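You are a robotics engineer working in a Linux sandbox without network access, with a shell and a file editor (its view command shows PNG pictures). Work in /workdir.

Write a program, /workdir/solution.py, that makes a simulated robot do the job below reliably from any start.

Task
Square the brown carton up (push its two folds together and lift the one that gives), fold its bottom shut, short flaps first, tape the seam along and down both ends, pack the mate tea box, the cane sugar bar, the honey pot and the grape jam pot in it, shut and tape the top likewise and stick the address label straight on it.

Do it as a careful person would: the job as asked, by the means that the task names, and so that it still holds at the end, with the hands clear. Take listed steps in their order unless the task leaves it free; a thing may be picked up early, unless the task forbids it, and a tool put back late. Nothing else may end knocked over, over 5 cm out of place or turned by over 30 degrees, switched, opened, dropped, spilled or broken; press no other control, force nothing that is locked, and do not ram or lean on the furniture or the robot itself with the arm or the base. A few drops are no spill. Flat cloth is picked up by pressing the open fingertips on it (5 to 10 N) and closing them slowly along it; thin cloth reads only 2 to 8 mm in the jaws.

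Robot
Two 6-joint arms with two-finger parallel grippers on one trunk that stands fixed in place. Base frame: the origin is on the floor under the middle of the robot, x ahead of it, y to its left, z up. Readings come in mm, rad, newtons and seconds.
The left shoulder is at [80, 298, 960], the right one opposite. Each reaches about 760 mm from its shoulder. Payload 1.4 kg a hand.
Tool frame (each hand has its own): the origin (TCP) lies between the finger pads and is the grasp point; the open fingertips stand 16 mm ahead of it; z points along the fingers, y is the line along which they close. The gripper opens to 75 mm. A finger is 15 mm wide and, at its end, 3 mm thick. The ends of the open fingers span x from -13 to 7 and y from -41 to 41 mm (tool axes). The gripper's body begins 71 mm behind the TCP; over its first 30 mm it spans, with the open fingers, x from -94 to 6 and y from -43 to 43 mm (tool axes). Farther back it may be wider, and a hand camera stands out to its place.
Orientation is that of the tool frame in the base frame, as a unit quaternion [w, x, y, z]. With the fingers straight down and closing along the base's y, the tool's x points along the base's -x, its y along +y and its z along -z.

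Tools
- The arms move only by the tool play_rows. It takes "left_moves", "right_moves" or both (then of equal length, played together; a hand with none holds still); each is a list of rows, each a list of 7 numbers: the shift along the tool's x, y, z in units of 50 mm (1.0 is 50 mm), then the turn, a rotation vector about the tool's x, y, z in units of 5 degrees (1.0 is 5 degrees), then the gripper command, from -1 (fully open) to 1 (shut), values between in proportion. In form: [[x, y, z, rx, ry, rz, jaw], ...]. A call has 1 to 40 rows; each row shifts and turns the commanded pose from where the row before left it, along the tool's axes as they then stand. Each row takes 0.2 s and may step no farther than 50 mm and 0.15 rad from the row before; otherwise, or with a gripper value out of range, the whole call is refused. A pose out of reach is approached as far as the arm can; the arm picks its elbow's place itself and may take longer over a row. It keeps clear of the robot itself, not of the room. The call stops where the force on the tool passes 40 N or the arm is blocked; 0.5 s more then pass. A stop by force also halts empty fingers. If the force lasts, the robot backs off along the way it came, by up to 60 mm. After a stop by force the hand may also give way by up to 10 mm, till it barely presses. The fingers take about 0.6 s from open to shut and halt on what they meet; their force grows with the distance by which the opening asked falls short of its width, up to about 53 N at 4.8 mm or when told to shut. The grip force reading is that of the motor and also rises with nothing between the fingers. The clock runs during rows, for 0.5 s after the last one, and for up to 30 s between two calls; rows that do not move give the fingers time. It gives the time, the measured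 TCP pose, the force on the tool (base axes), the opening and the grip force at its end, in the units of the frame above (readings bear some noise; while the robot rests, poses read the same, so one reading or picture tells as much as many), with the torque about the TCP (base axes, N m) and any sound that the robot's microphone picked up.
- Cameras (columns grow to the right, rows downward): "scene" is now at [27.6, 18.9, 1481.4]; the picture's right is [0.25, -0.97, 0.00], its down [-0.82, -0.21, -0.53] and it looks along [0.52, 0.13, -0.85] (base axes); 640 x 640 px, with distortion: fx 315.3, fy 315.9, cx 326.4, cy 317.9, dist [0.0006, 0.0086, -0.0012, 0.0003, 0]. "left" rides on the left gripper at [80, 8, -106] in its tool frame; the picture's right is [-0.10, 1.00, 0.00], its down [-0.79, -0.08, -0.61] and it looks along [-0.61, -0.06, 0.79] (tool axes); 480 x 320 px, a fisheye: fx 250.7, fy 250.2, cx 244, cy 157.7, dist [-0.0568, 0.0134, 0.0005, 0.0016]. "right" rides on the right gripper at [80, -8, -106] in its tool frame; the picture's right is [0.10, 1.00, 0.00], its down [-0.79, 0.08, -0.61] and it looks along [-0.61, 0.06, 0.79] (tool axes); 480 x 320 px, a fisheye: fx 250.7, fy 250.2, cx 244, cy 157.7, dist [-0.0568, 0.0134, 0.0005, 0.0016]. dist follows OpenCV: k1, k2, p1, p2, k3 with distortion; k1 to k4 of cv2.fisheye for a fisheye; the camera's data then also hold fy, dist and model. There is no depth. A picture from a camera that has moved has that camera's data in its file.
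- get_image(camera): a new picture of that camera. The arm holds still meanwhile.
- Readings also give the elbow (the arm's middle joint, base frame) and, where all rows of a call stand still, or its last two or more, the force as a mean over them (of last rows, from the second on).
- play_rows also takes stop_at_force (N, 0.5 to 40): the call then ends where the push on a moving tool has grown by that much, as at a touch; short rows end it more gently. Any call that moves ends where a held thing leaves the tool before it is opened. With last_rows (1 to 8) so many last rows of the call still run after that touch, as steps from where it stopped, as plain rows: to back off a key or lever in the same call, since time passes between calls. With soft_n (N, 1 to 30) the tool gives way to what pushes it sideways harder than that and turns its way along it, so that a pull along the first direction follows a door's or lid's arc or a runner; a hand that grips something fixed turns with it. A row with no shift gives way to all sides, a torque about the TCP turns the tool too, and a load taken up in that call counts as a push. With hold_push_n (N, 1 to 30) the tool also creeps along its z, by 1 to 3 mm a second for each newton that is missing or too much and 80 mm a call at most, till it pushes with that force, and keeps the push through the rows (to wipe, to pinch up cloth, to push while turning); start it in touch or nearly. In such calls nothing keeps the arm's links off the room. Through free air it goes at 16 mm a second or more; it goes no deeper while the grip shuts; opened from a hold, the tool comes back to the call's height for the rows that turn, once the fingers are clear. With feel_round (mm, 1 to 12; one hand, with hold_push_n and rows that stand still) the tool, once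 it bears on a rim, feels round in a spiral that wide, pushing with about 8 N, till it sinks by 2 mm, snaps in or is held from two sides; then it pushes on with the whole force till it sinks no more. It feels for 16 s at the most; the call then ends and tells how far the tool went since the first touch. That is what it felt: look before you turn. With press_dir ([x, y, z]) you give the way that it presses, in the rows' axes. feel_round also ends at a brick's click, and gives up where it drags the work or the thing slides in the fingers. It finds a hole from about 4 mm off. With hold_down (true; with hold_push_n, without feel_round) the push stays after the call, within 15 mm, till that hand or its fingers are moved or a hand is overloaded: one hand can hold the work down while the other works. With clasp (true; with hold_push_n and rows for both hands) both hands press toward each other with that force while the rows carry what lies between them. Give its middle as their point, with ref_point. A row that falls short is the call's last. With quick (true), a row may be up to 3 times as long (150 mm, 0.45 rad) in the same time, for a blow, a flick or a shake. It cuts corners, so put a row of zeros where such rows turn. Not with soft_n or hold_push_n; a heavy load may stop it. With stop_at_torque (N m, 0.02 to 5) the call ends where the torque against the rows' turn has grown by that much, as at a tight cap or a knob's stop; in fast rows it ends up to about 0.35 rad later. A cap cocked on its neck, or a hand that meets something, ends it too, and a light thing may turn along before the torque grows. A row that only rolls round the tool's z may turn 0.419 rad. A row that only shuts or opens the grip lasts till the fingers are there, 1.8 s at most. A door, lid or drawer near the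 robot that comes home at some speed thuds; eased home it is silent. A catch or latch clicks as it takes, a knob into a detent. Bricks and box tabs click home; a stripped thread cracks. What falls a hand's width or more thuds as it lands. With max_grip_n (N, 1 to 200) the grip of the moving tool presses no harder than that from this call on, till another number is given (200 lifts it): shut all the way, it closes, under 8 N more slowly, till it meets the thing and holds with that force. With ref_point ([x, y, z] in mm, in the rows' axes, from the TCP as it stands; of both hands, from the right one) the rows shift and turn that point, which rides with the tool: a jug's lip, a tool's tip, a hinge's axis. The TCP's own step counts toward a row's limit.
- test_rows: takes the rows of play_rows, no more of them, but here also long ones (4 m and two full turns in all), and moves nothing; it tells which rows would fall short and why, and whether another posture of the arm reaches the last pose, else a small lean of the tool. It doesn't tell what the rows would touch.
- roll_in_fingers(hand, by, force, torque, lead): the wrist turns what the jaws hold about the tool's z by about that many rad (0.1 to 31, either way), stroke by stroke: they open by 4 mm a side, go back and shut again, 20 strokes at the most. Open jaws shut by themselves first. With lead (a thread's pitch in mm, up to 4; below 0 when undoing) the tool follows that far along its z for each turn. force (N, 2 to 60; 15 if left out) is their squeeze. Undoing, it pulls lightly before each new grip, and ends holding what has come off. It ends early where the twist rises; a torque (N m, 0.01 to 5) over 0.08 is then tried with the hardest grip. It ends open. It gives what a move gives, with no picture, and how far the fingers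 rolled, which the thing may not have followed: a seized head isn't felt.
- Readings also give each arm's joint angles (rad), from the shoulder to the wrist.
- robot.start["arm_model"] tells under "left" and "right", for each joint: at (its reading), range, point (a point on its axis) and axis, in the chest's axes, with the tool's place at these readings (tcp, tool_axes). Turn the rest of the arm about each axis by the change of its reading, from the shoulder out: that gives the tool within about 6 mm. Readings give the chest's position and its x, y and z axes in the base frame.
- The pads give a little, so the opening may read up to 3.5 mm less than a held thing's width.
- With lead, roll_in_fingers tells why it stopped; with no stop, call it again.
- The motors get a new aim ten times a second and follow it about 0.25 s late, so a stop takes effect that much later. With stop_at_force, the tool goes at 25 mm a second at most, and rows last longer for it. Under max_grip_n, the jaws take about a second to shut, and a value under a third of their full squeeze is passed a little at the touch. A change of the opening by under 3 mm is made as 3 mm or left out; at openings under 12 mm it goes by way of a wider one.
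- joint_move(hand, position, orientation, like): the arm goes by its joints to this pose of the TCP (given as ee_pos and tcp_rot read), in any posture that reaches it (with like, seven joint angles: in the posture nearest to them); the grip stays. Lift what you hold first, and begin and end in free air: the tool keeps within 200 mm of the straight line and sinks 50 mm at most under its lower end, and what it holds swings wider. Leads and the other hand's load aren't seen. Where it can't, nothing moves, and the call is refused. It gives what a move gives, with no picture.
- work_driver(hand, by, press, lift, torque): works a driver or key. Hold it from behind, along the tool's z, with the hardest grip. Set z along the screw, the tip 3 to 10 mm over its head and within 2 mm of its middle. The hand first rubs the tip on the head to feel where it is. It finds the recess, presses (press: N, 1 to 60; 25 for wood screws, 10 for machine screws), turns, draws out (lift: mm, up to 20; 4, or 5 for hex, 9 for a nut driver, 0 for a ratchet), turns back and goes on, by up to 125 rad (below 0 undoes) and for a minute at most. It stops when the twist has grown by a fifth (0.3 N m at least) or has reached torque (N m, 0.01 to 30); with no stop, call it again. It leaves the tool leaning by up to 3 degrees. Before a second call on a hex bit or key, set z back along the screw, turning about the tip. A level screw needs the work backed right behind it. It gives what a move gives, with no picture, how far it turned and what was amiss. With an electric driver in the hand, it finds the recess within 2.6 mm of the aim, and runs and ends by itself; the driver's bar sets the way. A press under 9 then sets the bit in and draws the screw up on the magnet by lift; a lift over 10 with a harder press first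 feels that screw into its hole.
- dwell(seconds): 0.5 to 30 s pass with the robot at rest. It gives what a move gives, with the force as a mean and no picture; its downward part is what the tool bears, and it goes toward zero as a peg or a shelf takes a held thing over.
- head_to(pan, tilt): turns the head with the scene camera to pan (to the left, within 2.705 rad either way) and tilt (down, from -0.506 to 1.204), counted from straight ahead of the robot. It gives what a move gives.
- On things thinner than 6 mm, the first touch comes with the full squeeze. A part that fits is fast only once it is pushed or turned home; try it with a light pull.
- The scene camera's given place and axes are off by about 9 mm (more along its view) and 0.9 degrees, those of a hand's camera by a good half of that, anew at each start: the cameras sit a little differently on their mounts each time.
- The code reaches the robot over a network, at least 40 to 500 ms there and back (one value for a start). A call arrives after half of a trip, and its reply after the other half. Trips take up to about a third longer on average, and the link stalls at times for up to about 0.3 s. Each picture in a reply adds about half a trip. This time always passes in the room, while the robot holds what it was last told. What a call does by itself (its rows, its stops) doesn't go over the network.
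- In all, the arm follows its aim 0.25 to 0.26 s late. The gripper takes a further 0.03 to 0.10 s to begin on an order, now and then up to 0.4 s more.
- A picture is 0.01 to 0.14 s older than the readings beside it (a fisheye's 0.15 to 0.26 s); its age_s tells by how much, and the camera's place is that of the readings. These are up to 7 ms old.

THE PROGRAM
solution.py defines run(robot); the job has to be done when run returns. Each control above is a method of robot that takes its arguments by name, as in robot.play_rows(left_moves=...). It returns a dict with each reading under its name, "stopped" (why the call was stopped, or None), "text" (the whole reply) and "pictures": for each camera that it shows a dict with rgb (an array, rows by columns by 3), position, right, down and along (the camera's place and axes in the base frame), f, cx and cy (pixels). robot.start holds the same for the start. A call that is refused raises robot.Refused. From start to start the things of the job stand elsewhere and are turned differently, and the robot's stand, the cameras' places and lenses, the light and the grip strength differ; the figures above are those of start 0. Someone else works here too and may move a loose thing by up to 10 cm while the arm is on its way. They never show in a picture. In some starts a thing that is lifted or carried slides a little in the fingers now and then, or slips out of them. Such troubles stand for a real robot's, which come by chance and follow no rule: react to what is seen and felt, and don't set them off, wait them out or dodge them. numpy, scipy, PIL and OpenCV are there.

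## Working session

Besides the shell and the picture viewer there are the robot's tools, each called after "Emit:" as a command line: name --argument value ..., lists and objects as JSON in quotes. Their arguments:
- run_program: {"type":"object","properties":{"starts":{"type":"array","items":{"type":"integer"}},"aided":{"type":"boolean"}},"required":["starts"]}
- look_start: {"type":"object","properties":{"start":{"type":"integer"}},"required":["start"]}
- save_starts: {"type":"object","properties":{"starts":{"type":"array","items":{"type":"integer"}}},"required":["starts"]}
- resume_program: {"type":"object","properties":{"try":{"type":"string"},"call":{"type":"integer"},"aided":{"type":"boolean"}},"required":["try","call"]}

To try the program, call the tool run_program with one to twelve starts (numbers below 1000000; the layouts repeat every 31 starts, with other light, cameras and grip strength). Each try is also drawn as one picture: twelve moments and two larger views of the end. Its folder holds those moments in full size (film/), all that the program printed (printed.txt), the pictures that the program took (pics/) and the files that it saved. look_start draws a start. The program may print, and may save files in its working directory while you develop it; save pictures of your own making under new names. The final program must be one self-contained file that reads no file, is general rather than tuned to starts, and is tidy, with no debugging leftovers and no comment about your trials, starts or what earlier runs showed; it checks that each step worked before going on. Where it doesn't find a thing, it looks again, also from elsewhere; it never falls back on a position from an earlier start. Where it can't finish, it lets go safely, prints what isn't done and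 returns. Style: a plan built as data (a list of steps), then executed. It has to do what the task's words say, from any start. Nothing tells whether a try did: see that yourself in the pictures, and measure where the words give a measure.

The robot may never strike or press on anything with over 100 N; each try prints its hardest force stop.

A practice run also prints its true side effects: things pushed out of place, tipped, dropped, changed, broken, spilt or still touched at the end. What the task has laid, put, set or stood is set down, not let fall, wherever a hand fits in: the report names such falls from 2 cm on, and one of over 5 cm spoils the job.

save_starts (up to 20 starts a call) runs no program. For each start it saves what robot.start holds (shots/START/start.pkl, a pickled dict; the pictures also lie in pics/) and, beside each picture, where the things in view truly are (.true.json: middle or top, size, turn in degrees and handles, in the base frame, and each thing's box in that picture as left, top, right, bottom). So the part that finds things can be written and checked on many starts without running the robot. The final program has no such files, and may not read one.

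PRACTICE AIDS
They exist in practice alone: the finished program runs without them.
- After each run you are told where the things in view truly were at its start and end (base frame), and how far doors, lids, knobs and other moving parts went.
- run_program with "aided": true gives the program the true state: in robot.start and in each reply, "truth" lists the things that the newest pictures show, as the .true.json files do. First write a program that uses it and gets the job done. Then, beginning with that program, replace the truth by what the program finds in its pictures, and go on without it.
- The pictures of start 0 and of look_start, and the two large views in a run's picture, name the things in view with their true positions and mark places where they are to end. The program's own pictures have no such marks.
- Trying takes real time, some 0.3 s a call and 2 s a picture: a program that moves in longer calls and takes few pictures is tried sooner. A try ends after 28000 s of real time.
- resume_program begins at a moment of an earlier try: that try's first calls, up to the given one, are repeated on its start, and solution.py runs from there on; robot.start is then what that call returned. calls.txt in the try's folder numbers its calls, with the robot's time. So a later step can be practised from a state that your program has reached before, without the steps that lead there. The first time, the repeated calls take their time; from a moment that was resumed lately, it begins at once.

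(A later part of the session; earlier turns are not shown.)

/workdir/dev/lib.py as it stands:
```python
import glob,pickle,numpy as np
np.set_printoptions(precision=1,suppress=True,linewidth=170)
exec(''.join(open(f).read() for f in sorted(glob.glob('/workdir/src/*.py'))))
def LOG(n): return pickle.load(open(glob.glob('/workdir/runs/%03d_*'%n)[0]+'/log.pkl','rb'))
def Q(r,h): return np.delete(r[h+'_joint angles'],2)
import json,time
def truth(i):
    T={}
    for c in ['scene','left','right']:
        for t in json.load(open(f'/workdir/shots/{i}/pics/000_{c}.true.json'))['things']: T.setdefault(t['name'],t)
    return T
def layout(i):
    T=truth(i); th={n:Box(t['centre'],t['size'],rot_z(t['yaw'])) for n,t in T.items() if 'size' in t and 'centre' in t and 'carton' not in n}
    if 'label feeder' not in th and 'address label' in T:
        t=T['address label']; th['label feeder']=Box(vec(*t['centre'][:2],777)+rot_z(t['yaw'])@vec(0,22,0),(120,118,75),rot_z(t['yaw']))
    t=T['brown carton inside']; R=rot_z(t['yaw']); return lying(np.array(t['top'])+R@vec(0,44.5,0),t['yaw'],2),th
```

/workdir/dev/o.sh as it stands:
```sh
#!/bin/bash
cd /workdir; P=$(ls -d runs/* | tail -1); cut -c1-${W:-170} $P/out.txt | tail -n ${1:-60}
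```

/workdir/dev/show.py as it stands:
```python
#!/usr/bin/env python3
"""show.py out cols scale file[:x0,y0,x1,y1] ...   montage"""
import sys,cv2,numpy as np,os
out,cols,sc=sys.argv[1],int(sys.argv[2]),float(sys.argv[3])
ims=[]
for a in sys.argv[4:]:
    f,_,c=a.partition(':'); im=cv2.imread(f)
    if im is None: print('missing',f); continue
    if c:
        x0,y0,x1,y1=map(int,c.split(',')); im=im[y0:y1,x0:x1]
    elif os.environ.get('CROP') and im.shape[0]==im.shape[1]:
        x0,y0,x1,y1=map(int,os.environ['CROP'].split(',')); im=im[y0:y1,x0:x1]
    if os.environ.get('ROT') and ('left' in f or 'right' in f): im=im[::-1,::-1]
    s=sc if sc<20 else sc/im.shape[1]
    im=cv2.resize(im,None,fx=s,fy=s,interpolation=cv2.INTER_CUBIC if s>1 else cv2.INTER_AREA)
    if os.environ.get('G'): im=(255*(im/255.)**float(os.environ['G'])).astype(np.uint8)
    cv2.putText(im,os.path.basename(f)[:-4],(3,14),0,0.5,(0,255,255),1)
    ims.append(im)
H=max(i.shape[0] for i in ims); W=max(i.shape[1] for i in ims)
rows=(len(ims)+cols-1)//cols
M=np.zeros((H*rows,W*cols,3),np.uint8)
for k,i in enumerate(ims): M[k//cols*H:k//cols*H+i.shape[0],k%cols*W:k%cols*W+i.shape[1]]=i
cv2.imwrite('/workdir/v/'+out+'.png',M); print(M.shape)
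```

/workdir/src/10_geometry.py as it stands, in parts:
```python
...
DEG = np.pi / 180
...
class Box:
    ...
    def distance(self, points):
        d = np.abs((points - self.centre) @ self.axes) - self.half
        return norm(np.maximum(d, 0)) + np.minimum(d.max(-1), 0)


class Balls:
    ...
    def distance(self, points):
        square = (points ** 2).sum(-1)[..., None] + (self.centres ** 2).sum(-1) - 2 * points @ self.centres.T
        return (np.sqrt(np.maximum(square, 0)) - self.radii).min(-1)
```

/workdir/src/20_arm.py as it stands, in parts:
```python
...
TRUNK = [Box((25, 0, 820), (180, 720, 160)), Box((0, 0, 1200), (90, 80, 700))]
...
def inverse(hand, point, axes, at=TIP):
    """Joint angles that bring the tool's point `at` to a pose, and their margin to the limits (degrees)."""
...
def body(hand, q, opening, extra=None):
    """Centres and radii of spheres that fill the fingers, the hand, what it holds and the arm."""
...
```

```bash
cd /workdir; W=200 dev/o.sh 70
```

```text
== #3 survey done t=5 cpu 0
#10 squeeze 8 1.1 C[446  78 779] yaw -99 up [-57   9   0] corner 2 U[0 0 0 0] L[0 0 0 0] l[475 257 740] F[-1 -8 -1] r[ 419 -106  813] F[2 7 0] 
#12 squeeze 12 -1.4 C[447  78 779] yaw -99 up [-57   9   0] corner 2 U[0 0 0 0] L[0 0 0 0] l[475 256 740] F[ -2 -12  -1] r[ 419 -105  814] F[ 2 11 -1] 
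#14 squeeze 15 -2.9 C[447  78 780] yaw -99 up [-57   9   0] corner 2 U[0 0 0 0] L[0 0 0 0] l[474 255 740] F[ -2 -15  -1] r[ 420 -104  816] F[ 2 14 -2] 
#16 squeeze 18 -4.7 C[447  78 779] yaw -99 up [-57   9   0] corner 2 U[0 0 0 0] L[0 0 0 0] l[473 254 740] F[ -3 -18  -1] r[ 419 -103  815] F[ 3 16 -2] 
#18 squeeze 22 -21.4 C[448  85 788] yaw -99 up [-57   9   0] corner 36 U[0 0 0 0] L[0 0 0 0] l[473 251 741] F[ -3 -21  -1] r[423 -86 831] F[ 3 19 -8] 
#21 peak C[442  51 812] yaw -104 up [-56  14   0] corner 131 U[0 0 0 0] L[0 3 0 0] l[468 142 743] F[-2 -7 -4] r[436 -22 863] F[ 1  1 -4] 
#26 LOOK C[426 -24 816] yaw -104 up [-56  14   0] corner 75 U[0 0 0 0] L[0 1 0 0]
== #26 square_up done t=55 cpu 5
#27 SHORT right row 35 (row 35: the arm would meet the robot's body; short by 31.0 mm and 0.122 rad)
ms.begin({hand: way_out(path, 0, states[0], index)}, self.everything(), 48)
    ~~~~~~~~~~^^^^^^^^^^^^^^^^^^^^^^^^^^^^^^^^^^^^^^^^^^^^^^^^^^^^^^^^^^^^^^^^^^^
  File "solution.py", line 421, in begin
    self.travel(hand, starts[hand], obstacles, opening)
    ~~~~~~~~~~~^^^^^^^^^^^^^^^^^^^^^^^^^^^^^^^^^^^^^^^^
  File "solution.py", line 406, in travel
    self.play({hand: route(hand, self.joints(hand), goal, widest, obstacles, self.extra(hand))}, pace)
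    ~~~~~~~~~^^^^^^^^^^^^^^^^^^^^^^^^^^^^^^^^^^^^^^^^^^^^^^^^^^^^^^^^^^^^^^^^^^^^^^^^^^^^^^^^^^^^^^^^^
  File "solution.py", line 368, in play
    raise Trouble("an arm was stopped on its way")
<run_path>.Trouble: an arm was stopped on its way
```

```bash
cd /workdir; cat > /tmp/t.py <<'EOF'
exec(open('/workdir/dev/lib.py').read())
e=LOG(55)['log'][-1]; q=Q(e['reply'],'right'); print(q/DEG, e['reply']['right_ee_pos'])
c,r=body('right',q,48); 
for T in TRUNK:
    g=T.distance(c)-r; k=np.argsort(g)[:4]; print([(int(i),int(g[i]),c[i].round().astype(int).tolist()) for i in k])
print(len(r))
EOF
python3 /tmp/t.py; grep -n "TRUNK" -r dev/*.py | head -3; python3 dev/show.py a 2 1.0 runs/055_start0/film/$(ls runs/055_start0/film | tail -1)
```

```text
[ 72.9  39.2  88.6  25.4 147.1  92.2] [319.7, 152.7, 882.2]
[(36, 90, [195, 131, 993]), (35, 100, [176, 125, 1016]), (22, 111, [104, 98, 1025]), (49, 112, [90, -201, 1062])]
[(46, 45, [132, -66, 1139]), (1, 53, [100, 56, 1136]), (5, 56, [104, 61, 1119]), (47, 57, [115, -121, 1165])]
50
(400, 1280, 3)
```

```bash
cd /workdir; cat >> dev/lib.py <<'EOF'
def POSE(r,h):
    w,x,y,z=r[h+'_tcp_rot']; return np.array(r[h+'_ee_pos'],float),Rotation.from_quat([x,y,z,w]).as_matrix()
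def Q(r,h): return inverse(h,*POSE(r,h),at=0)[0]
EOF
cat > /tmp/t.py <<'EOF'
exec(open('/workdir/dev/lib.py').read())
e=LOG(55)['log'][-1]; q=Q(e['reply'],'right'); print(q/DEG, e['reply']['right_ee_pos'])
c,r=body('right',q,48); 
for T in TRUNK:
    g=T.distance(c)-r; k=np.argsort(g)[:4]; print([(int(i),int(g[i]),c[i].round().astype(int).tolist()) for i in k])
EOF
python3 /tmp/t.py; python3 dev/show.py a 1 1.0 runs/055_start0/film.png:0,600,1280,1000
```

```text
[ 73.   39.2  88.8  25.3 -57.1  92.1] [319.7, 152.7, 882.2]
[(39, 47, [182, 204, 873]), (38, 68, [192, 179, 910]), (37, 84, [202, 160, 938]), (36, 89, [189, 130, 997])]
[(46, 45, [132, -66, 1139]), (47, 57, [115, -121, 1165]), (45, 61, [148, -11, 1113]), (44, 80, [165, 44, 1087])]
(400, 1280, 3)
```

View /workdir/v/a.png

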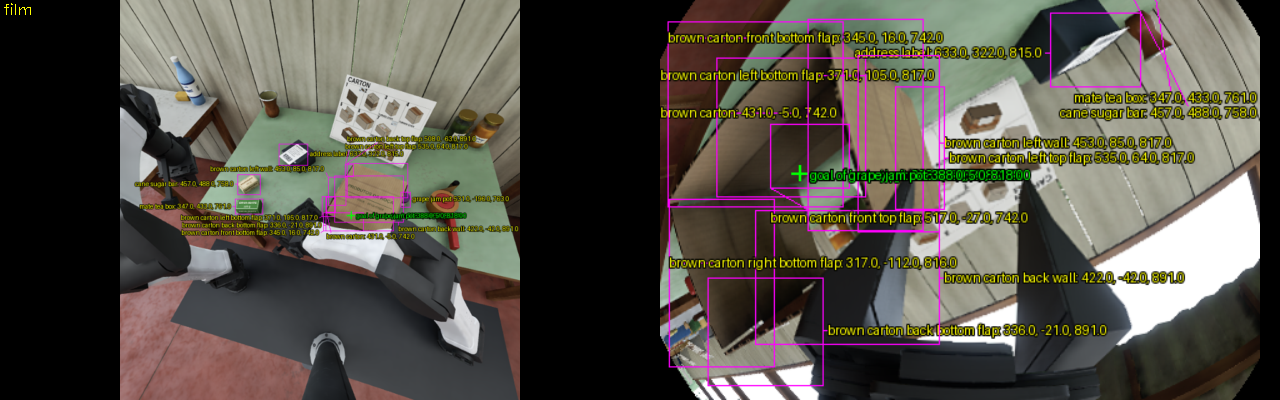

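```bash
cd /workdir; ls -la . src dev | head -100; wc -l src/*.py dev/*.py
```

```text
.:
total 100
drwxr-xr-x 10 agent agent  4096 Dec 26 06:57 .
drwxr-xr-x 22 root  root   4096 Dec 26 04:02 ..
drwxr-xr-x  2 agent agent  4096 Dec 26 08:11 __pycache__
drwxr-xr-x  2 agent agent  4096 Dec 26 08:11 dev
drwxr-xr-x  2 agent agent  4096 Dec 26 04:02 pics
drwxr-xr-x 55 agent agent  4096 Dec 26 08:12 runs
drwxr-xr-x 33 agent agent  4096 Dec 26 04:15 shots
-rw-r--r--  1 agent agent 53481 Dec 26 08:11 solution.py
drwxr-xr-x  2 agent agent  4096 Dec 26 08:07 src
drwxr-xr-x  3 agent agent  4096 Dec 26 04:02 start0
drwxr-xr-x  2 agent agent  4096 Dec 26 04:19 v

dev:
total 132
drwxr-xr-x  2 agent agent 4096 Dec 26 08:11 .
drwxr-xr-x 10 agent agent 4096 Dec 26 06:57 ..
-rw-r--r--  1 agent agent 5537 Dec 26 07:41 _r.py
-rw-r--r--  1 agent agent  107 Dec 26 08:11 all.py
-rw-r--r--  1 agent agent 1545 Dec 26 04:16 base0.py
-rw-r--r--  1 agent agent 7467 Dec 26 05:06 bot.py
-rw-r--r--  1 agent agent  639 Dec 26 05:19 ex1.py
-rw-r--r--  1 agent agent 2659 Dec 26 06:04 ex_fold.py
-rw-r--r--  1 agent agent 4633 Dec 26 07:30 ex_gun.py
-rw-r--r--  1 agent agent 2992 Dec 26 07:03 ex_long.py
-rw-r--r--  1 agent agent 2799 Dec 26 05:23 ex_turn.py
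-rwxr-xr-x  1 agent agent 1436 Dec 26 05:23 fake.py
-rw-r--r--  1 agent agent 6902 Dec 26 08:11 harness.py
-rw-r--r--  1 agent agent 3898 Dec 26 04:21 kin.py
-rw-r--r--  1 agent agent 1090 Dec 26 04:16 kin0.py
-rwxr-xr-x  1 agent agent  261 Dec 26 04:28 last.sh
-rw-r--r--  1 agent agent 1428 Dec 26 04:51 lay.py
-rw-r--r--  1 agent agent 1163 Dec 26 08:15 lib.py
-rwxr-xr-x  1 agent agent  188 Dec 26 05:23 mk.sh
-rw-r--r--  1 agent agent  624 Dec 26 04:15 mont.py
-rwxr-xr-x  1 agent agent  102 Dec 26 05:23 o.sh
-rwxr-xr-x  1 agent agent  581 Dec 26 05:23 res.py
-rw-r--r--  1 agent agent  891 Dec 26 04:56 s1.py
-rwxr-xr-x  1 agent agent 1182 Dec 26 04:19 show.py
-rw-r--r--  1 agent agent  785 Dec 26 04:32 stiff.py
-rw-r--r--  1 agent agent 1360 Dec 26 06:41 t1.py
-rw-r--r--  1 agent agent  801 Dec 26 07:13 t2.py
-rw-r--r--  1 agent agent  665 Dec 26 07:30 t3.py
-rw-r--r--  1 agent agent  844 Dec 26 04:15 tr.py

src:
total 68
drwxr-xr-x  2 agent agent  4096 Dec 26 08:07 .
drwxr-xr-x 10 agent agent  4096 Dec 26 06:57 ..
-rw-r--r--  1 agent agent  2677 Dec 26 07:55 10_geometry.py
-rw-r--r--  1 agent agent  8951 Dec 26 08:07 20_arm.py
-rw-r--r--  1 agent agent  8567 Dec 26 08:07 30_motion.py
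-rw-r--r--  1 agent agent  4156 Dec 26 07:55 40_things.py
-rw-r--r--  1 agent agent 11248 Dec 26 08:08 60_plans.py
-rw-r--r--  1 agent agent  3079 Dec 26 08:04 62_gun_plans.py
-rw-r--r--  1 agent agent  7794 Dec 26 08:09 70_job.py
  104 src/10_geometry.py
  189 src/20_arm.py
  180 src/30_motion.py
   84 src/40_things.py
  208 src/60_plans.py
   54 src/62_gun_plans.py
  167 src/70_job.py
    1 dev/_r.py
    2 dev/all.py
   33 dev/base0.py
  137 dev/bot.py
   15 dev/ex1.py
   41 dev/ex_fold.py
   58 dev/ex_gun.py
   42 dev/ex_long.py
   40 dev/ex_turn.py
   22 dev/fake.py
  106 dev/harness.py
   77 dev/kin.py
   21 dev/kin0.py
   23 dev/lay.py
   19 dev/lib.py
   13 dev/mont.py
    7 dev/res.py
   15 dev/s1.py
   23 dev/show.py
   18 dev/stiff.py
   29 dev/t1.py
   17 dev/t2.py
   13 dev/t3.py
   25 dev/tr.py
 1783 total
```

```bash
cd /workdir; cat src/10_geometry.py src/20_arm.py
```

```text
import cv2
import numpy as np
from scipy.sparse.csgraph import dijkstra
from scipy.spatial.transform import Rotation

# ---------------------------------------------------------------- geometry
# Lengths are in mm and forces in N. Joint angles are in rad, all other angles in degrees.

DEG = np.pi / 180
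X, Y, Z = np.eye(3)


def vec(*parts):
    return np.array(parts, float)


def unit(v):
    v = np.asarray(v, float)
    return v / np.linalg.norm(v, axis=-1, keepdims=True)


def norm(v):
    return np.linalg.norm(v, axis=-1)


def wrap(angle, period=360):
    return (angle + period / 2) % period - period / 2


def heading(angle):
    return rot_z(angle)[..., 0]


def bearing(v):
    return np.arctan2(v[1], v[0]) / DEG


def spin(axis, angle):
    """Rotation matrices about the x, y or z axis (0, 1, 2), for one angle or an array of them."""
    angle = np.asarray(angle, float) * DEG
    i, j = (axis + 1) % 3, (axis + 2) % 3
    m = np.zeros(angle.shape + (3, 3))
    m[..., axis, axis] = 1
    m[..., i, i] = m[..., j, j] = np.cos(angle)
    m[..., j, i] = np.sin(angle)
    m[..., i, j] = -np.sin(angle)
    return m


def rot_x(angle):
    return spin(0, angle)


def rot_y(angle):
    return spin(1, angle)


def rot_z(angle):
    return spin(2, angle)


def from_rotvec(w):
    return Rotation.from_rotvec(w).as_matrix()


def to_rotvec(m):
    return Rotation.from_matrix(m).as_rotvec()


def grid(*ranges):
    """All combinations of the values, as one flat array for each range."""
    return [a.ravel() for a in np.meshgrid(*[np.asarray(r, float) for r in ranges], indexing="ij")]


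def pointing(head, tilt=0, lean=0, roll=0):
    """Fingers down, tips swung toward the heading by tilt and to its left by lean, then rolled."""
    return rot_z(head) @ rot_x(lean) @ rot_y(180 - np.asarray(tilt)) @ rot_z(roll)


class Box:
    """An obstacle. The first `work` spheres of a hand, counted from its fingertips, may touch it."""

    def __init__(self, centre, size, axes=np.eye(3), work=0):
        self.centre, self.half = np.asarray(centre, float), np.asarray(size, float) / 2
        self.axes, self.work = axes, work

    def distance(self, points):
        d = np.abs((points - self.centre) @ self.axes) - self.half
        return norm(np.maximum(d, 0)) + np.minimum(d.max(-1), 0)


class Balls:
    """An obstacle made of spheres."""

    work = 0

    def __init__(self, centres, radii):
        self.centres, self.radii = centres, radii

    def distance(self, points):
        square = (points ** 2).sum(-1)[..., None] + (self.centres ** 2).sum(-1) - 2 * points @ self.centres.T
        return (np.sqrt(np.maximum(square, 0)) - self.radii).min(-1)


# ---------------------------------------------------------------- arm model

HANDS = ("left", "right")
SIDE = {"left": 1, "right": -1}
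OTHER = {"left": "right", "right": "left"}
UPPER_ARM, FOREARM, FOREARM_BEND, WRIST_LINK = 264.0, np.hypot(245, 60), np.arctan2(60, 245), 74.0
WRIST_TO_TCP = vec(44, 0, 166.3)
JOINT_LOW = vec(-2.58, -1.535, 0.035, -1.535, -1.535, -2.059)
JOINT_HIGH = vec(2.58, 2.059, 3.054, 1.535, 1.535, 2.059)
STIFFNESS = vec(80, 80, 80, 10, 10, 10)
FRICTION = vec(0.5, 0.8, 0.8, 0.1, 0.08, 0.08)
TIP = vec(-3, 0, 16)
FULL_OPENING = 75.0
TRUNK = [Box((25, 0, 820), (180, 720, 160)), Box((0, 0, 1200), (90, 80, 700))]

FINGER_BALLS = np.array([(x, y, z, r) for xs, y, z, r in (
    ((-9, 3), 2, 12, 3.5), ((-17, -8, 1), 4, -4, 6), ((-27, -15, -2), 7, -25, 9), ((-40, -22, -7), 13, -52, 14))
    for x in xs], float)
PALM_BALLS = np.array([(x, y, -82, 14) for x in (-80, -55, -30, -8) for y in (-36, 0, 36)] + [
    (-44, 0, -110, 30), (-44, 0, -140, 30), (-44, 0, -170, 32), (10, 0, -130, 10), (45, 0, -125, 10),
    (90, 0, -116, 20)], float)
TIPS, FINGERS = 4, 2 * len(FINGER_BALLS)


def arm_base(hand):
    return vec(60, 300 * SIDE[hand], 960)


def links(hand, q):
    """Shoulder, elbow, wrist and wrist centre, and the frames after joints 1, 4, 5 and 6."""
    q = np.asarray(q, float) / DEG
    base = rot_z(q[..., 0])
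    shoulder = arm_base(hand) + base @ vec(20, 0, 0)
    elbow = shoulder + base @ rot_y(q[..., 1]) @ vec(0, 0, UPPER_ARM)
    fore = base @ rot_y(q[..., 1] + q[..., 2] - 90)
    wrist = elbow + fore @ vec(245, 0, 60)
    pitched = fore @ rot_y(q[..., 3])
    centre = wrist + pitched @ vec(WRIST_LINK, 0, 0)
    yawed = pitched @ rot_z(q[..., 4])
    return (shoulder, elbow, wrist, centre), (base, pitched, yawed, yawed @ rot_x(q[..., 5]) @ rot_y(90))


def forward(hand, q):
    points, frames = links(hand, q)
    return points[3] + frames[3] @ WRIST_TO_TCP, frames[3]


def inverse(hand, point, axes, at=TIP):
    """Joint angles that bring the tool's point `at` to a pose, and their margin to the limits (degrees)."""
    c = point - axes @ (WRIST_TO_TCP + at) - arm_base(hand)
    q0 = np.arctan2(c[..., 1], c[..., 0])
    m = rot_z(-q0 / DEG) @ axes @ rot_y(-90)
    q4 = np.arcsin(np.clip(m[..., 1, 0], -1, 1))
    pitch = np.arctan2(-m[..., 2, 0], m[..., 0, 0])
    rest = rot_z(-q4 / DEG) @ rot_y(-pitch / DEG) @ m
    q5 = np.arctan2(rest[..., 2, 1], rest[..., 1, 1])
    out = np.hypot(c[..., 0], c[..., 1]) - 20 - WRIST_LINK * np.cos(pitch)
    up = c[..., 2] + WRIST_LINK * np.sin(pitch)
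    span = np.hypot(out, up)
    bend = np.arccos(np.clip((span ** 2 - UPPER_ARM ** 2 - FOREARM ** 2) / (2 * UPPER_ARM * FOREARM), -1, 1))
    q1 = np.arctan2(out, up) - np.arctan2(FOREARM * np.sin(bend), UPPER_ARM + FOREARM * np.cos(bend))
    q2 = bend + FOREARM_BEND
    q = np.stack([q0, q1, q2, pitch - q1 - q2 + np.pi / 2, q4, q5], -1)
    return q, np.minimum(joint_margin(q), (UPPER_ARM + FOREARM - 4 - span) * 0.6)


def nearest(hand, point, axes, at=TIP):
    """As inverse, but the attitude gives way where the wrist is at its limits."""
    for _ in range(8):
        q = within_reach(inverse(hand, point, axes, at)[0], 3)
        axes = forward(hand, q)[1]
    return q


def within_reach(q, margin=1):
    return np.clip(q, JOINT_LOW + (vec(0, 0, 23, 0, 0, 0) + margin) * DEG, JOINT_HIGH - margin * DEG)


def backed(hand, q, by):
    point, axes = forward(hand, q)
    return nearest(hand, point + axes @ TIP + by, axes)


def touching(point, normal, axes):
    """Where the middle of the shut fingertips is when they touch a face at this point."""
    return point + normal * (np.abs(normal @ axes) @ vec(8, 2.5, 0))[..., None]


def joint_margin(q):
    return np.minimum(q - JOINT_LOW, JOINT_HIGH - q).min(-1) / DEG


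def jacobian(hand, q, point):
    """Speed (m/rad) of a point that rides with the tool, above the tool's rate of turn."""
    (shoulder, elbow, wrist, centre), (base, pitched, yawed, _) = links(hand, q)
    origins = np.array([arm_base(hand), shoulder, elbow, wrist, centre, centre])
    axes = np.array([Z, base[:, 1], base[:, 1], base[:, 1], pitched[:, 2], yawed[:, 0]])
    return np.vstack([np.cross(axes, point - origins).T / 1000, axes.T])


def loaded(hand, q, force, at=TIP):
    """The joint command under which the soft arm stands at q and pushes with this force."""
    point, axes = forward(hand, q)
    return q + jacobian(hand, q, point + axes @ at)[:3].T @ force / STIFFNESS


def body(hand, q, opening, extra=None):
    """Centres and radii of spheres that fill the fingers, the hand, what it holds and the arm."""
    fingers = np.repeat(FINGER_BALLS, 2, axis=0)
    fingers[:, 1] = (fingers[:, 1] + opening / 2) * np.tile([1, -1], len(FINGER_BALLS))
    tool = np.vstack([fingers, PALM_BALLS] + ([] if extra is None else [extra]))
    (shoulder, elbow, wrist, centre), (_, pitched, _, axes) = links(hand, q)
    riding = centre[..., None, :] + (tool[:, :3] + WRIST_TO_TCP) @ np.swapaxes(axes, -1, -2)
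    arm = [centre + 45 * pitched[..., 2], centre + pitched @ vec(5, 0, 76), wrist + 25 * pitched[..., 2], wrist]
    arm += [wrist + (elbow - wrist) * t for t in (0.25, 0.5, 0.75, 1)]
    arm += [elbow + (shoulder - elbow) * t for t in (0.25, 0.5)]
    return np.concatenate([riding, np.stack(arm, -2)], -2), np.r_[tool[:, 3], 34, 34, 36, 38, 40, 42, 45, 50, 50, 50]


def clearance(hand, q, opening, obstacles, extra=None):
    centres, radii = body(hand, q, opening, extra)
    least = np.full(centres.shape[:-2], 200.0)
    for obstacle in obstacles:
        gap = obstacle.distance(centres) - radii
        least = np.minimum(least, gap[..., obstacle.work:].min(-1))
    for part in TRUNK:
        least = np.minimum(least, (part.distance(centres) - radii)[..., :-2].min(-1))
    return least


def strain(margin, gap, roomy=22):
    """How poor a posture is: 0 with ample room, 1 with little, over 20 out of reach or in collision."""
    return (np.maximum(0, 1 - margin / 14) ** 2 * 2 + 40 * (margin < 2.5) + 10 * np.maximum(0, -margin)
            + np.maximum(0, 1 - gap / roomy) ** 2 * 3 + 20 * (gap < 0))


class Path:
    """The easiest joint path through stations of (points, attitudes to choose from, obstacles, dislike).

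    A rigid path makes the same choice at every station. Its strain is that of its worst posture."""

    def __init__(self, hand, stations, opening=0, at=TIP, extra=None, stride=35, roomy=22, rigid=False):
        self.hand, self.opening, self.extra = hand, opening, extra
        solved = [inverse(hand, point, axes.reshape(-1, 3, 3), at) for point, axes, _, _ in stations]
        least = np.min([margin for _, margin in solved], axis=0) if rigid else None
        layers = []
        for (q, margin), (_, _, obstacles, dislike) in zip(solved, stations):
            reach = least if rigid else margin
            keep = np.flatnonzero(reach >= min(2.5, reach.max()))
            cost = strain(margin[keep], clearance(hand, q[keep], opening, obstacles, extra), roomy)
            layers.append((q[keep], keep, cost, cost + (dislike + np.zeros(len(q)))[keep]))
        total, back = layers[0][3], []
        for (before, *_), (q, _, _, cost) in zip(layers, layers[1:]):
            if rigid:
                back.append(np.arange(len(q)))
                total = total + cost + 30 * (np.abs(q - before).max(-1) > stride * DEG)
            else:
                jump = np.abs(q[:, None] - before[None]).max(-1) / DEG / stride
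                through = total + jump ** 2 + 30 * (jump > 1)
                back.append(through.argmin(1))
                total = through.min(1) + cost
        picks = [int(total.argmin())]
        for step in back[::-1]:
            picks.insert(0, step[picks[0]])
        self.q = np.array([layer[0][i] for layer, i in zip(layers, picks)])
        self.picks = [int(layer[1][i]) for layer, i in zip(layers, picks)]
        self.cost = total.min() / len(layers)
        self.strain = max(layer[2][i] for layer, i in zip(layers, picks))
        self.strain += 30 * (np.abs(np.diff(self.q, axis=0)) > stride * DEG).any()

    def balls(self, index):
        centres, radii = body(self.hand, self.q[index], self.opening, self.extra)
        return Balls(centres, radii + 6)


def pair_paths(stations, **options):
    """Paths for both hands through their stations that also keep the arms apart."""
    def beside(hand, other):
        return Path(hand, [(point, axes, obstacles + [other.balls(i)], dislike) for i, (point, axes, obstacles, dislike)
                           in enumerate(stations[hand])], **options)

    pairs = []
    for first in HANDS:
        second = beside(OTHER[first], Path(first, stations[first], **options))
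        pairs.append({first: beside(first, second), OTHER[first]: second})
        pairs[-1][OTHER[first]] = beside(OTHER[first], pairs[-1][first])
    return min(pairs, key=lambda pair: sum(path.strain + path.cost for path in pair.values()))
```

```bash
cd /workdir; cat src/30_motion.py src/40_things.py
```

```text
# ---------------------------------------------------------------- motion


class Trouble(Exception):
    """A step did not work."""


class Arms:
    """Moves the two arms along joint paths and keeps track of what they were last told."""

    def __init__(self, robot):
        self.robot, self.reply = robot, robot.start
        self.aim = {hand: self.pose(hand) for hand in HANDS}
        self.asked = {hand: min(self.opening(hand), FULL_OPENING) for hand in HANDS}
        self.load = {hand: None for hand in HANDS}
        self.adrift = {hand: False for hand in HANDS}

    def call(self, name, **arguments):
        reply = getattr(self.robot, name)(**arguments)
        if "left_ee_pos" in reply:
            self.reply = reply
        return reply

    def pose(self, hand):
        w, x, y, z = self.reply[hand + "_tcp_rot"]
        return np.array(self.reply[hand + "_ee_pos"], float), Rotation.from_quat([x, y, z, w]).as_matrix()

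    def tip(self, hand, at=TIP):
        point, axes = self.pose(hand)
        return point + axes @ at

    def opening(self, hand):
        return self.reply[hand + "_gripper_width"]

    def joints(self, hand):
        return inverse(hand, *self.pose(hand), at=0)[0]

    def aimed(self, hand):
        return inverse(hand, *self.aim[hand], at=0)[0]

    def balls(self, hand, q=None):
        q = self.joints(hand) if q is None else q
        return Balls(*body(hand, q, self.opening(hand), self.extra(hand)))

    def extra(self, hand):
        return self.load[hand] and self.load[hand].balls

    def bearing_load(self, hand, q):
        load = self.load[hand]
        return q if load is None else loaded(hand, q, Z * load.weight, load.centre)

    def push(self, hand, at=TIP):
        """The force that the tool puts on its work, from how far the soft joints lag their aim."""
        q = self.joints(hand)
        torque = STIFFNESS * (self.aimed(hand) - self.bearing_load(hand, q))
        lever = jacobian(hand, q, self.tip(hand, at))[:3].T
        return np.linalg.lstsq(lever / FRICTION[:, None], torque / FRICTION, rcond=None)[0]

    def play(self, paths, pace=30, **options):
        """Plays joint paths of equal length, at most `pace` mm a row."""
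        paths = {hand: np.vstack([self.aimed(hand)] + [within_reach(self.bearing_load(hand, q)) for q in
                                                       np.atleast_2d(path)]) for hand, path in paths.items()}
        counts = np.max([rows_needed(hand, path, pace) for hand, path in paths.items()], axis=0)
        poses = {hand: list(zip(*forward(hand, np.vstack([np.linspace(a, b, n + 1)[1:] for a, b, n in
                                                          zip(path, path[1:], counts)]))))
                 for hand, path in paths.items()}
        for first in range(0, counts.sum(), 40):
            part = {hand: poses[hand][first:first + 40] for hand in poses}
            reply = self.call("play_rows", **{hand + "_moves": self.rows(hand, part[hand]) for hand in part}, **options)
            short = any(hand + " hand out of reach, approached as far as the arm can" in reply for hand in part)
            if reply["stopped"] or short:
                for hand in part:
                    self.aim[hand] = self.pose(hand)
                    self.adrift[hand] |= short and not reply["stopped"]
                raise Trouble("an arm was stopped on its way")

    def anchor(self, hand):
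        """After rows that fell short the robot's aim is unknown; a joint move in free air sets it anew."""
        self.aim[hand], self.adrift[hand] = self.pose(hand), False
        self.call("joint_move", hand=hand, position=list(self.reply[hand + "_ee_pos"]),
                  orientation=list(self.reply[hand + "_tcp_rot"]), like=list(self.reply[hand + "_joint angles"]))

    def rows(self, hand, poses):
        rows = []
        for point, axes in poses:
            last_point, last_axes = self.aim[hand]
            rows.append([*(last_axes.T @ (point - last_point) / 50).tolist(),
                         *(to_rotvec(last_axes.T @ axes) / (5 * DEG)).tolist(),
                         float(1 - 2 * self.asked[hand] / FULL_OPENING)])
            self.aim[hand] = (point, axes)
        return rows

    def grip(self, opening, *hands, **options):
        self.asked.update(dict.fromkeys(hands, opening))
        self.call("play_rows", **{hand + "_moves": self.rows(hand, [self.aim[hand]] * 4) for hand in hands}, **options)

    def relax(self, *hands):
        self.play({hand: self.joints(hand) for hand in hands}, pace=12)

    def shift(self, ways, pace=15):
        """Moves the fingertips of each hand straight from where they are."""
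        parts = np.linspace(0, 1, int(max(map(norm, ways.values())) / 20) + 2)[1:]
        self.play({hand: [backed(hand, self.joints(hand), by * part) for part in parts] for hand, by in ways.items()}, pace)

    def travel(self, hand, goal, obstacles, opening=None, pace=45):
        """Takes one arm through free air to a posture, round the obstacles and the other arm."""
        if opening is not None:
            self.asked[hand] = opening
        if self.adrift[hand]:
            self.anchor(hand)
        obstacles = obstacles + [self.balls(OTHER[hand])]
        widest = max(self.asked[hand], self.opening(hand))
        self.play({hand: route(hand, self.joints(hand), goal, widest, obstacles, self.extra(hand))}, pace)

    def park(self, hand, obstacles):
        if np.abs(self.aimed(hand) - parked(hand)).max() > 0.1:
            self.travel(hand, parked(hand), obstacles)

    def begin(self, starts, obstacles, opening=None):
        """Brings the hands to these postures; an arm that is in the way, or has no posture, is parked first."""
        def room(hand):
            return clearance(hand, starts[hand], FULL_OPENING, [self.balls(OTHER[hand])], self.extra(hand))

        hands = sorted(starts, key=room, reverse=True)
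        if len(hands) == 1 or room(hands[0]) < 30:
            self.park(OTHER[hands[0]], obstacles)
        for hand in hands:
            self.travel(hand, starts[hand], obstacles, opening)


def rows_needed(hand, path, pace):
    points, axes = forward(hand, np.linspace(path[:-1], path[1:], 9))
    shift = 8 * norm(np.diff(points, axis=0)).max(0)
    turn = 8 * norm(np.diff(axes, axis=0).reshape(8, -1, 9)).max(0) / np.sqrt(2)
    sweep = np.abs(np.diff(path, axis=0)).max(1)
    return np.ceil(np.maximum(shift / pace, np.maximum(turn, sweep) / min(0.12, pace * 0.004)) + 1e-6).astype(int)


def parked(hand):
    return inverse(hand, vec(260, 440 * SIDE[hand], 1030), pointing(35 * SIDE[hand], 15))[0]


def route(hand, start, goal, opening, obstacles, extra):
    """The cheapest chain of straight joint moves; the links between candidates are checked only when needed."""
    nodes = [start, goal]
    for end in (start, goal):
        point, axes = forward(hand, end)
        inward = unit((arm_base(hand) - point) * vec(1, 1, 0))
        for away in (Z, -axes[:, 2], unit(Z + inward), unit(Z - axes[:, 2])):
            for far in (60, 130, 220):
                nodes.append(within_reach(inverse(hand, point + away * far, axes, at=0)[0]))
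    random = np.random.default_rng(0)
    between = start + (goal - start) * random.uniform(0, 1, (60, 1))
    nodes += list(within_reach(between + random.normal(vec(0, -0.5, 0, 0, 0, 0), 0.4, (60, 6))))
    nodes = np.array(nodes)
    gaps = clearance(hand, nodes, opening, obstacles, extra)
    usable = gaps > 15
    usable[:2] = True
    nodes, ends = nodes[usable], gaps[:2]
    length = norm((nodes[:, None] - nodes[None]) * vec(450, 450, 350, 200, 200, 120))
    cost, known = length + 30, np.eye(len(nodes), dtype=bool)
    for _ in range(300):
        before = dijkstra(cost, indices=0, return_predecessors=True)[1]
        chain = [1]
        while chain[0]:
            chain.insert(0, before[chain[0]])
        fresh = [(a, b) for a, b in zip(chain, chain[1:]) if not known[a, b]]
        if not fresh:
            break
        for a, b in fresh:
            q = np.linspace(nodes[a], nodes[b], int(length[a, b] / 16) + 3)
            wanted = np.full(len(q), 30.0)
            for end, gap in zip((start, goal), ends):
                wanted = np.minimum(wanted, gap - 1 + 0.15 * norm(forward(hand, q)[0] - forward(hand, end)[0]))
            lack = np.maximum(0, wanted - clearance(hand, q, opening, obstacles, extra))
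            cost[a, b] = cost[b, a] = length[a, b] + 30 + lack.max() ** 2 * 4 + lack.sum() * 3
            known[a, b] = known[b, a] = True
    return nodes[chain[1:]]


# ---------------------------------------------------------------- the things of the job

TABLE = 740.0
LENGTH, WIDTH, HEIGHT, FLAP, CARD = 224.0, 154.0, 101.0, 75.0, 4.0


class Carton:
    """The carton: its middle, its axes (x along the long walls, z through the ends) and its corner angle.

    Flap angles count from open (0) to shut (90), for the ends +z and -z and the walls +x, -x, +y and -y."""

    def __init__(self, centre, axes, upper=(0, 0, 0, 0), lower=(0, 0, 0, 0), corner=90):
        self.centre, self.axes, self.corner = np.asarray(centre, float), axes, corner
        self.upper, self.lower = list(upper), list(lower)

    def but(self, **changes):
        return Carton(**{**vars(self), **changes})

    def folded(self, angles):
        """The same carton with the upper flaps of this dict at their angles."""
        return self.but(upper=[angles.get(index, angle) for index, angle in enumerate(self.upper)])

    def place(self, x=0.0, y=0.0, z=0.0):
        return self.centre + np.stack(np.broadcast_arrays(x, y, z), -1) @ self.axes.T

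    def wall(self, index):
        """Middle, outward normal and width of a wall."""
        sign, across = (1, -1)[index % 2], self.axes @ heading(self.corner)
        if index < 2:
            return self.centre + sign * self.axes[:, 0] * LENGTH / 2, sign * np.cross(across, self.axes[:, 2]), WIDTH
        return self.centre + sign * across * WIDTH / 2, sign * self.axes[:, 1], LENGTH

    def flap(self, index, angle, end=1):
        """Middle of the hinge, direction from it to the free edge and outward normal of a flap."""
        middle, normal, _ = self.wall(index)
        up, cos, sin = self.axes[:, 2] * end, np.cos(angle * DEG), np.sin(angle * DEG)
        return middle + up * (HEIGHT / 2 - CARD * (index < 2)), up * cos - normal * sin, normal * cos + up * sin

    def boxes(self, work=(), skip=(), by=TIPS):
        """The panels as obstacles. Walls are numbered 0 to 3, upper flaps 4 to 7 and lower flaps 8 to 11."""
        parts = []
        for index in range(4):
            middle, normal, width = self.wall(index)
            parts.append((middle, normal, self.axes[:, 2], width + CARD, HEIGHT))
        for end, angles in ((1, self.upper), (-1, self.lower)):
            for index, angle in enumerate(angles):
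                hinge, along, normal = self.flap(index, angle, end)
                parts.append((hinge + along * FLAP / 2, normal, along, self.wall(index)[2] - 6, FLAP))
        return [Box(middle, (CARD, width, length), np.column_stack([normal, np.cross(along, normal), along]),
                    by * (k in work)) for k, (middle, normal, along, width, length) in enumerate(parts) if k not in skip]

    def outline(self):
        """Points along the edges of all panels."""
        along = np.linspace(-1, 1, 7)
        rim = np.array([(0, a, b) for a in along for b in (-1, 1)] + [(0, a, 0) for a in (-1, 0, 1)])
        return np.vstack([box.centre + rim * box.half @ box.axes.T for box in self.boxes()])

    def room(self, things):
        points = self.outline()
        return min(thing.distance(points).min() for thing in things)

    def rested(self, above=0.0):
        return self.but(centre=self.centre + Z * (TABLE + CARD / 2 + above - self.outline()[:, 2].min()))


def lying(front, yaw, corner):
    """The carton on the long wall whose middle is at `front`. Its end +z is the bottom."""
    axes = rot_z(yaw) @ rot_x(90)
    return Carton(vec(*front[:2], TABLE + CARD / 2) + axes @ heading(corner) * WIDTH / 2, axes, corner=corner)


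def standing(x, y, yaw, **state):
    return Carton(vec(x, y, 0), rot_z(yaw), **state).rested()


def carried(first, last, above=15.0):
    """The states of the carton as it is lifted, turned and set down again."""
    turn = to_rotvec(last.axes @ first.axes.T)
    steps = int(max(norm(turn) / (18 * DEG), norm(last.centre - first.centre) / 60, 1)) + 2
    return [first] + [first.but(centre=first.centre + (last.centre - first.centre) * part,
                                axes=from_rotvec(turn * part) @ first.axes).rested(above)
                      for part in np.linspace(0, 1, steps)] + [last]
```

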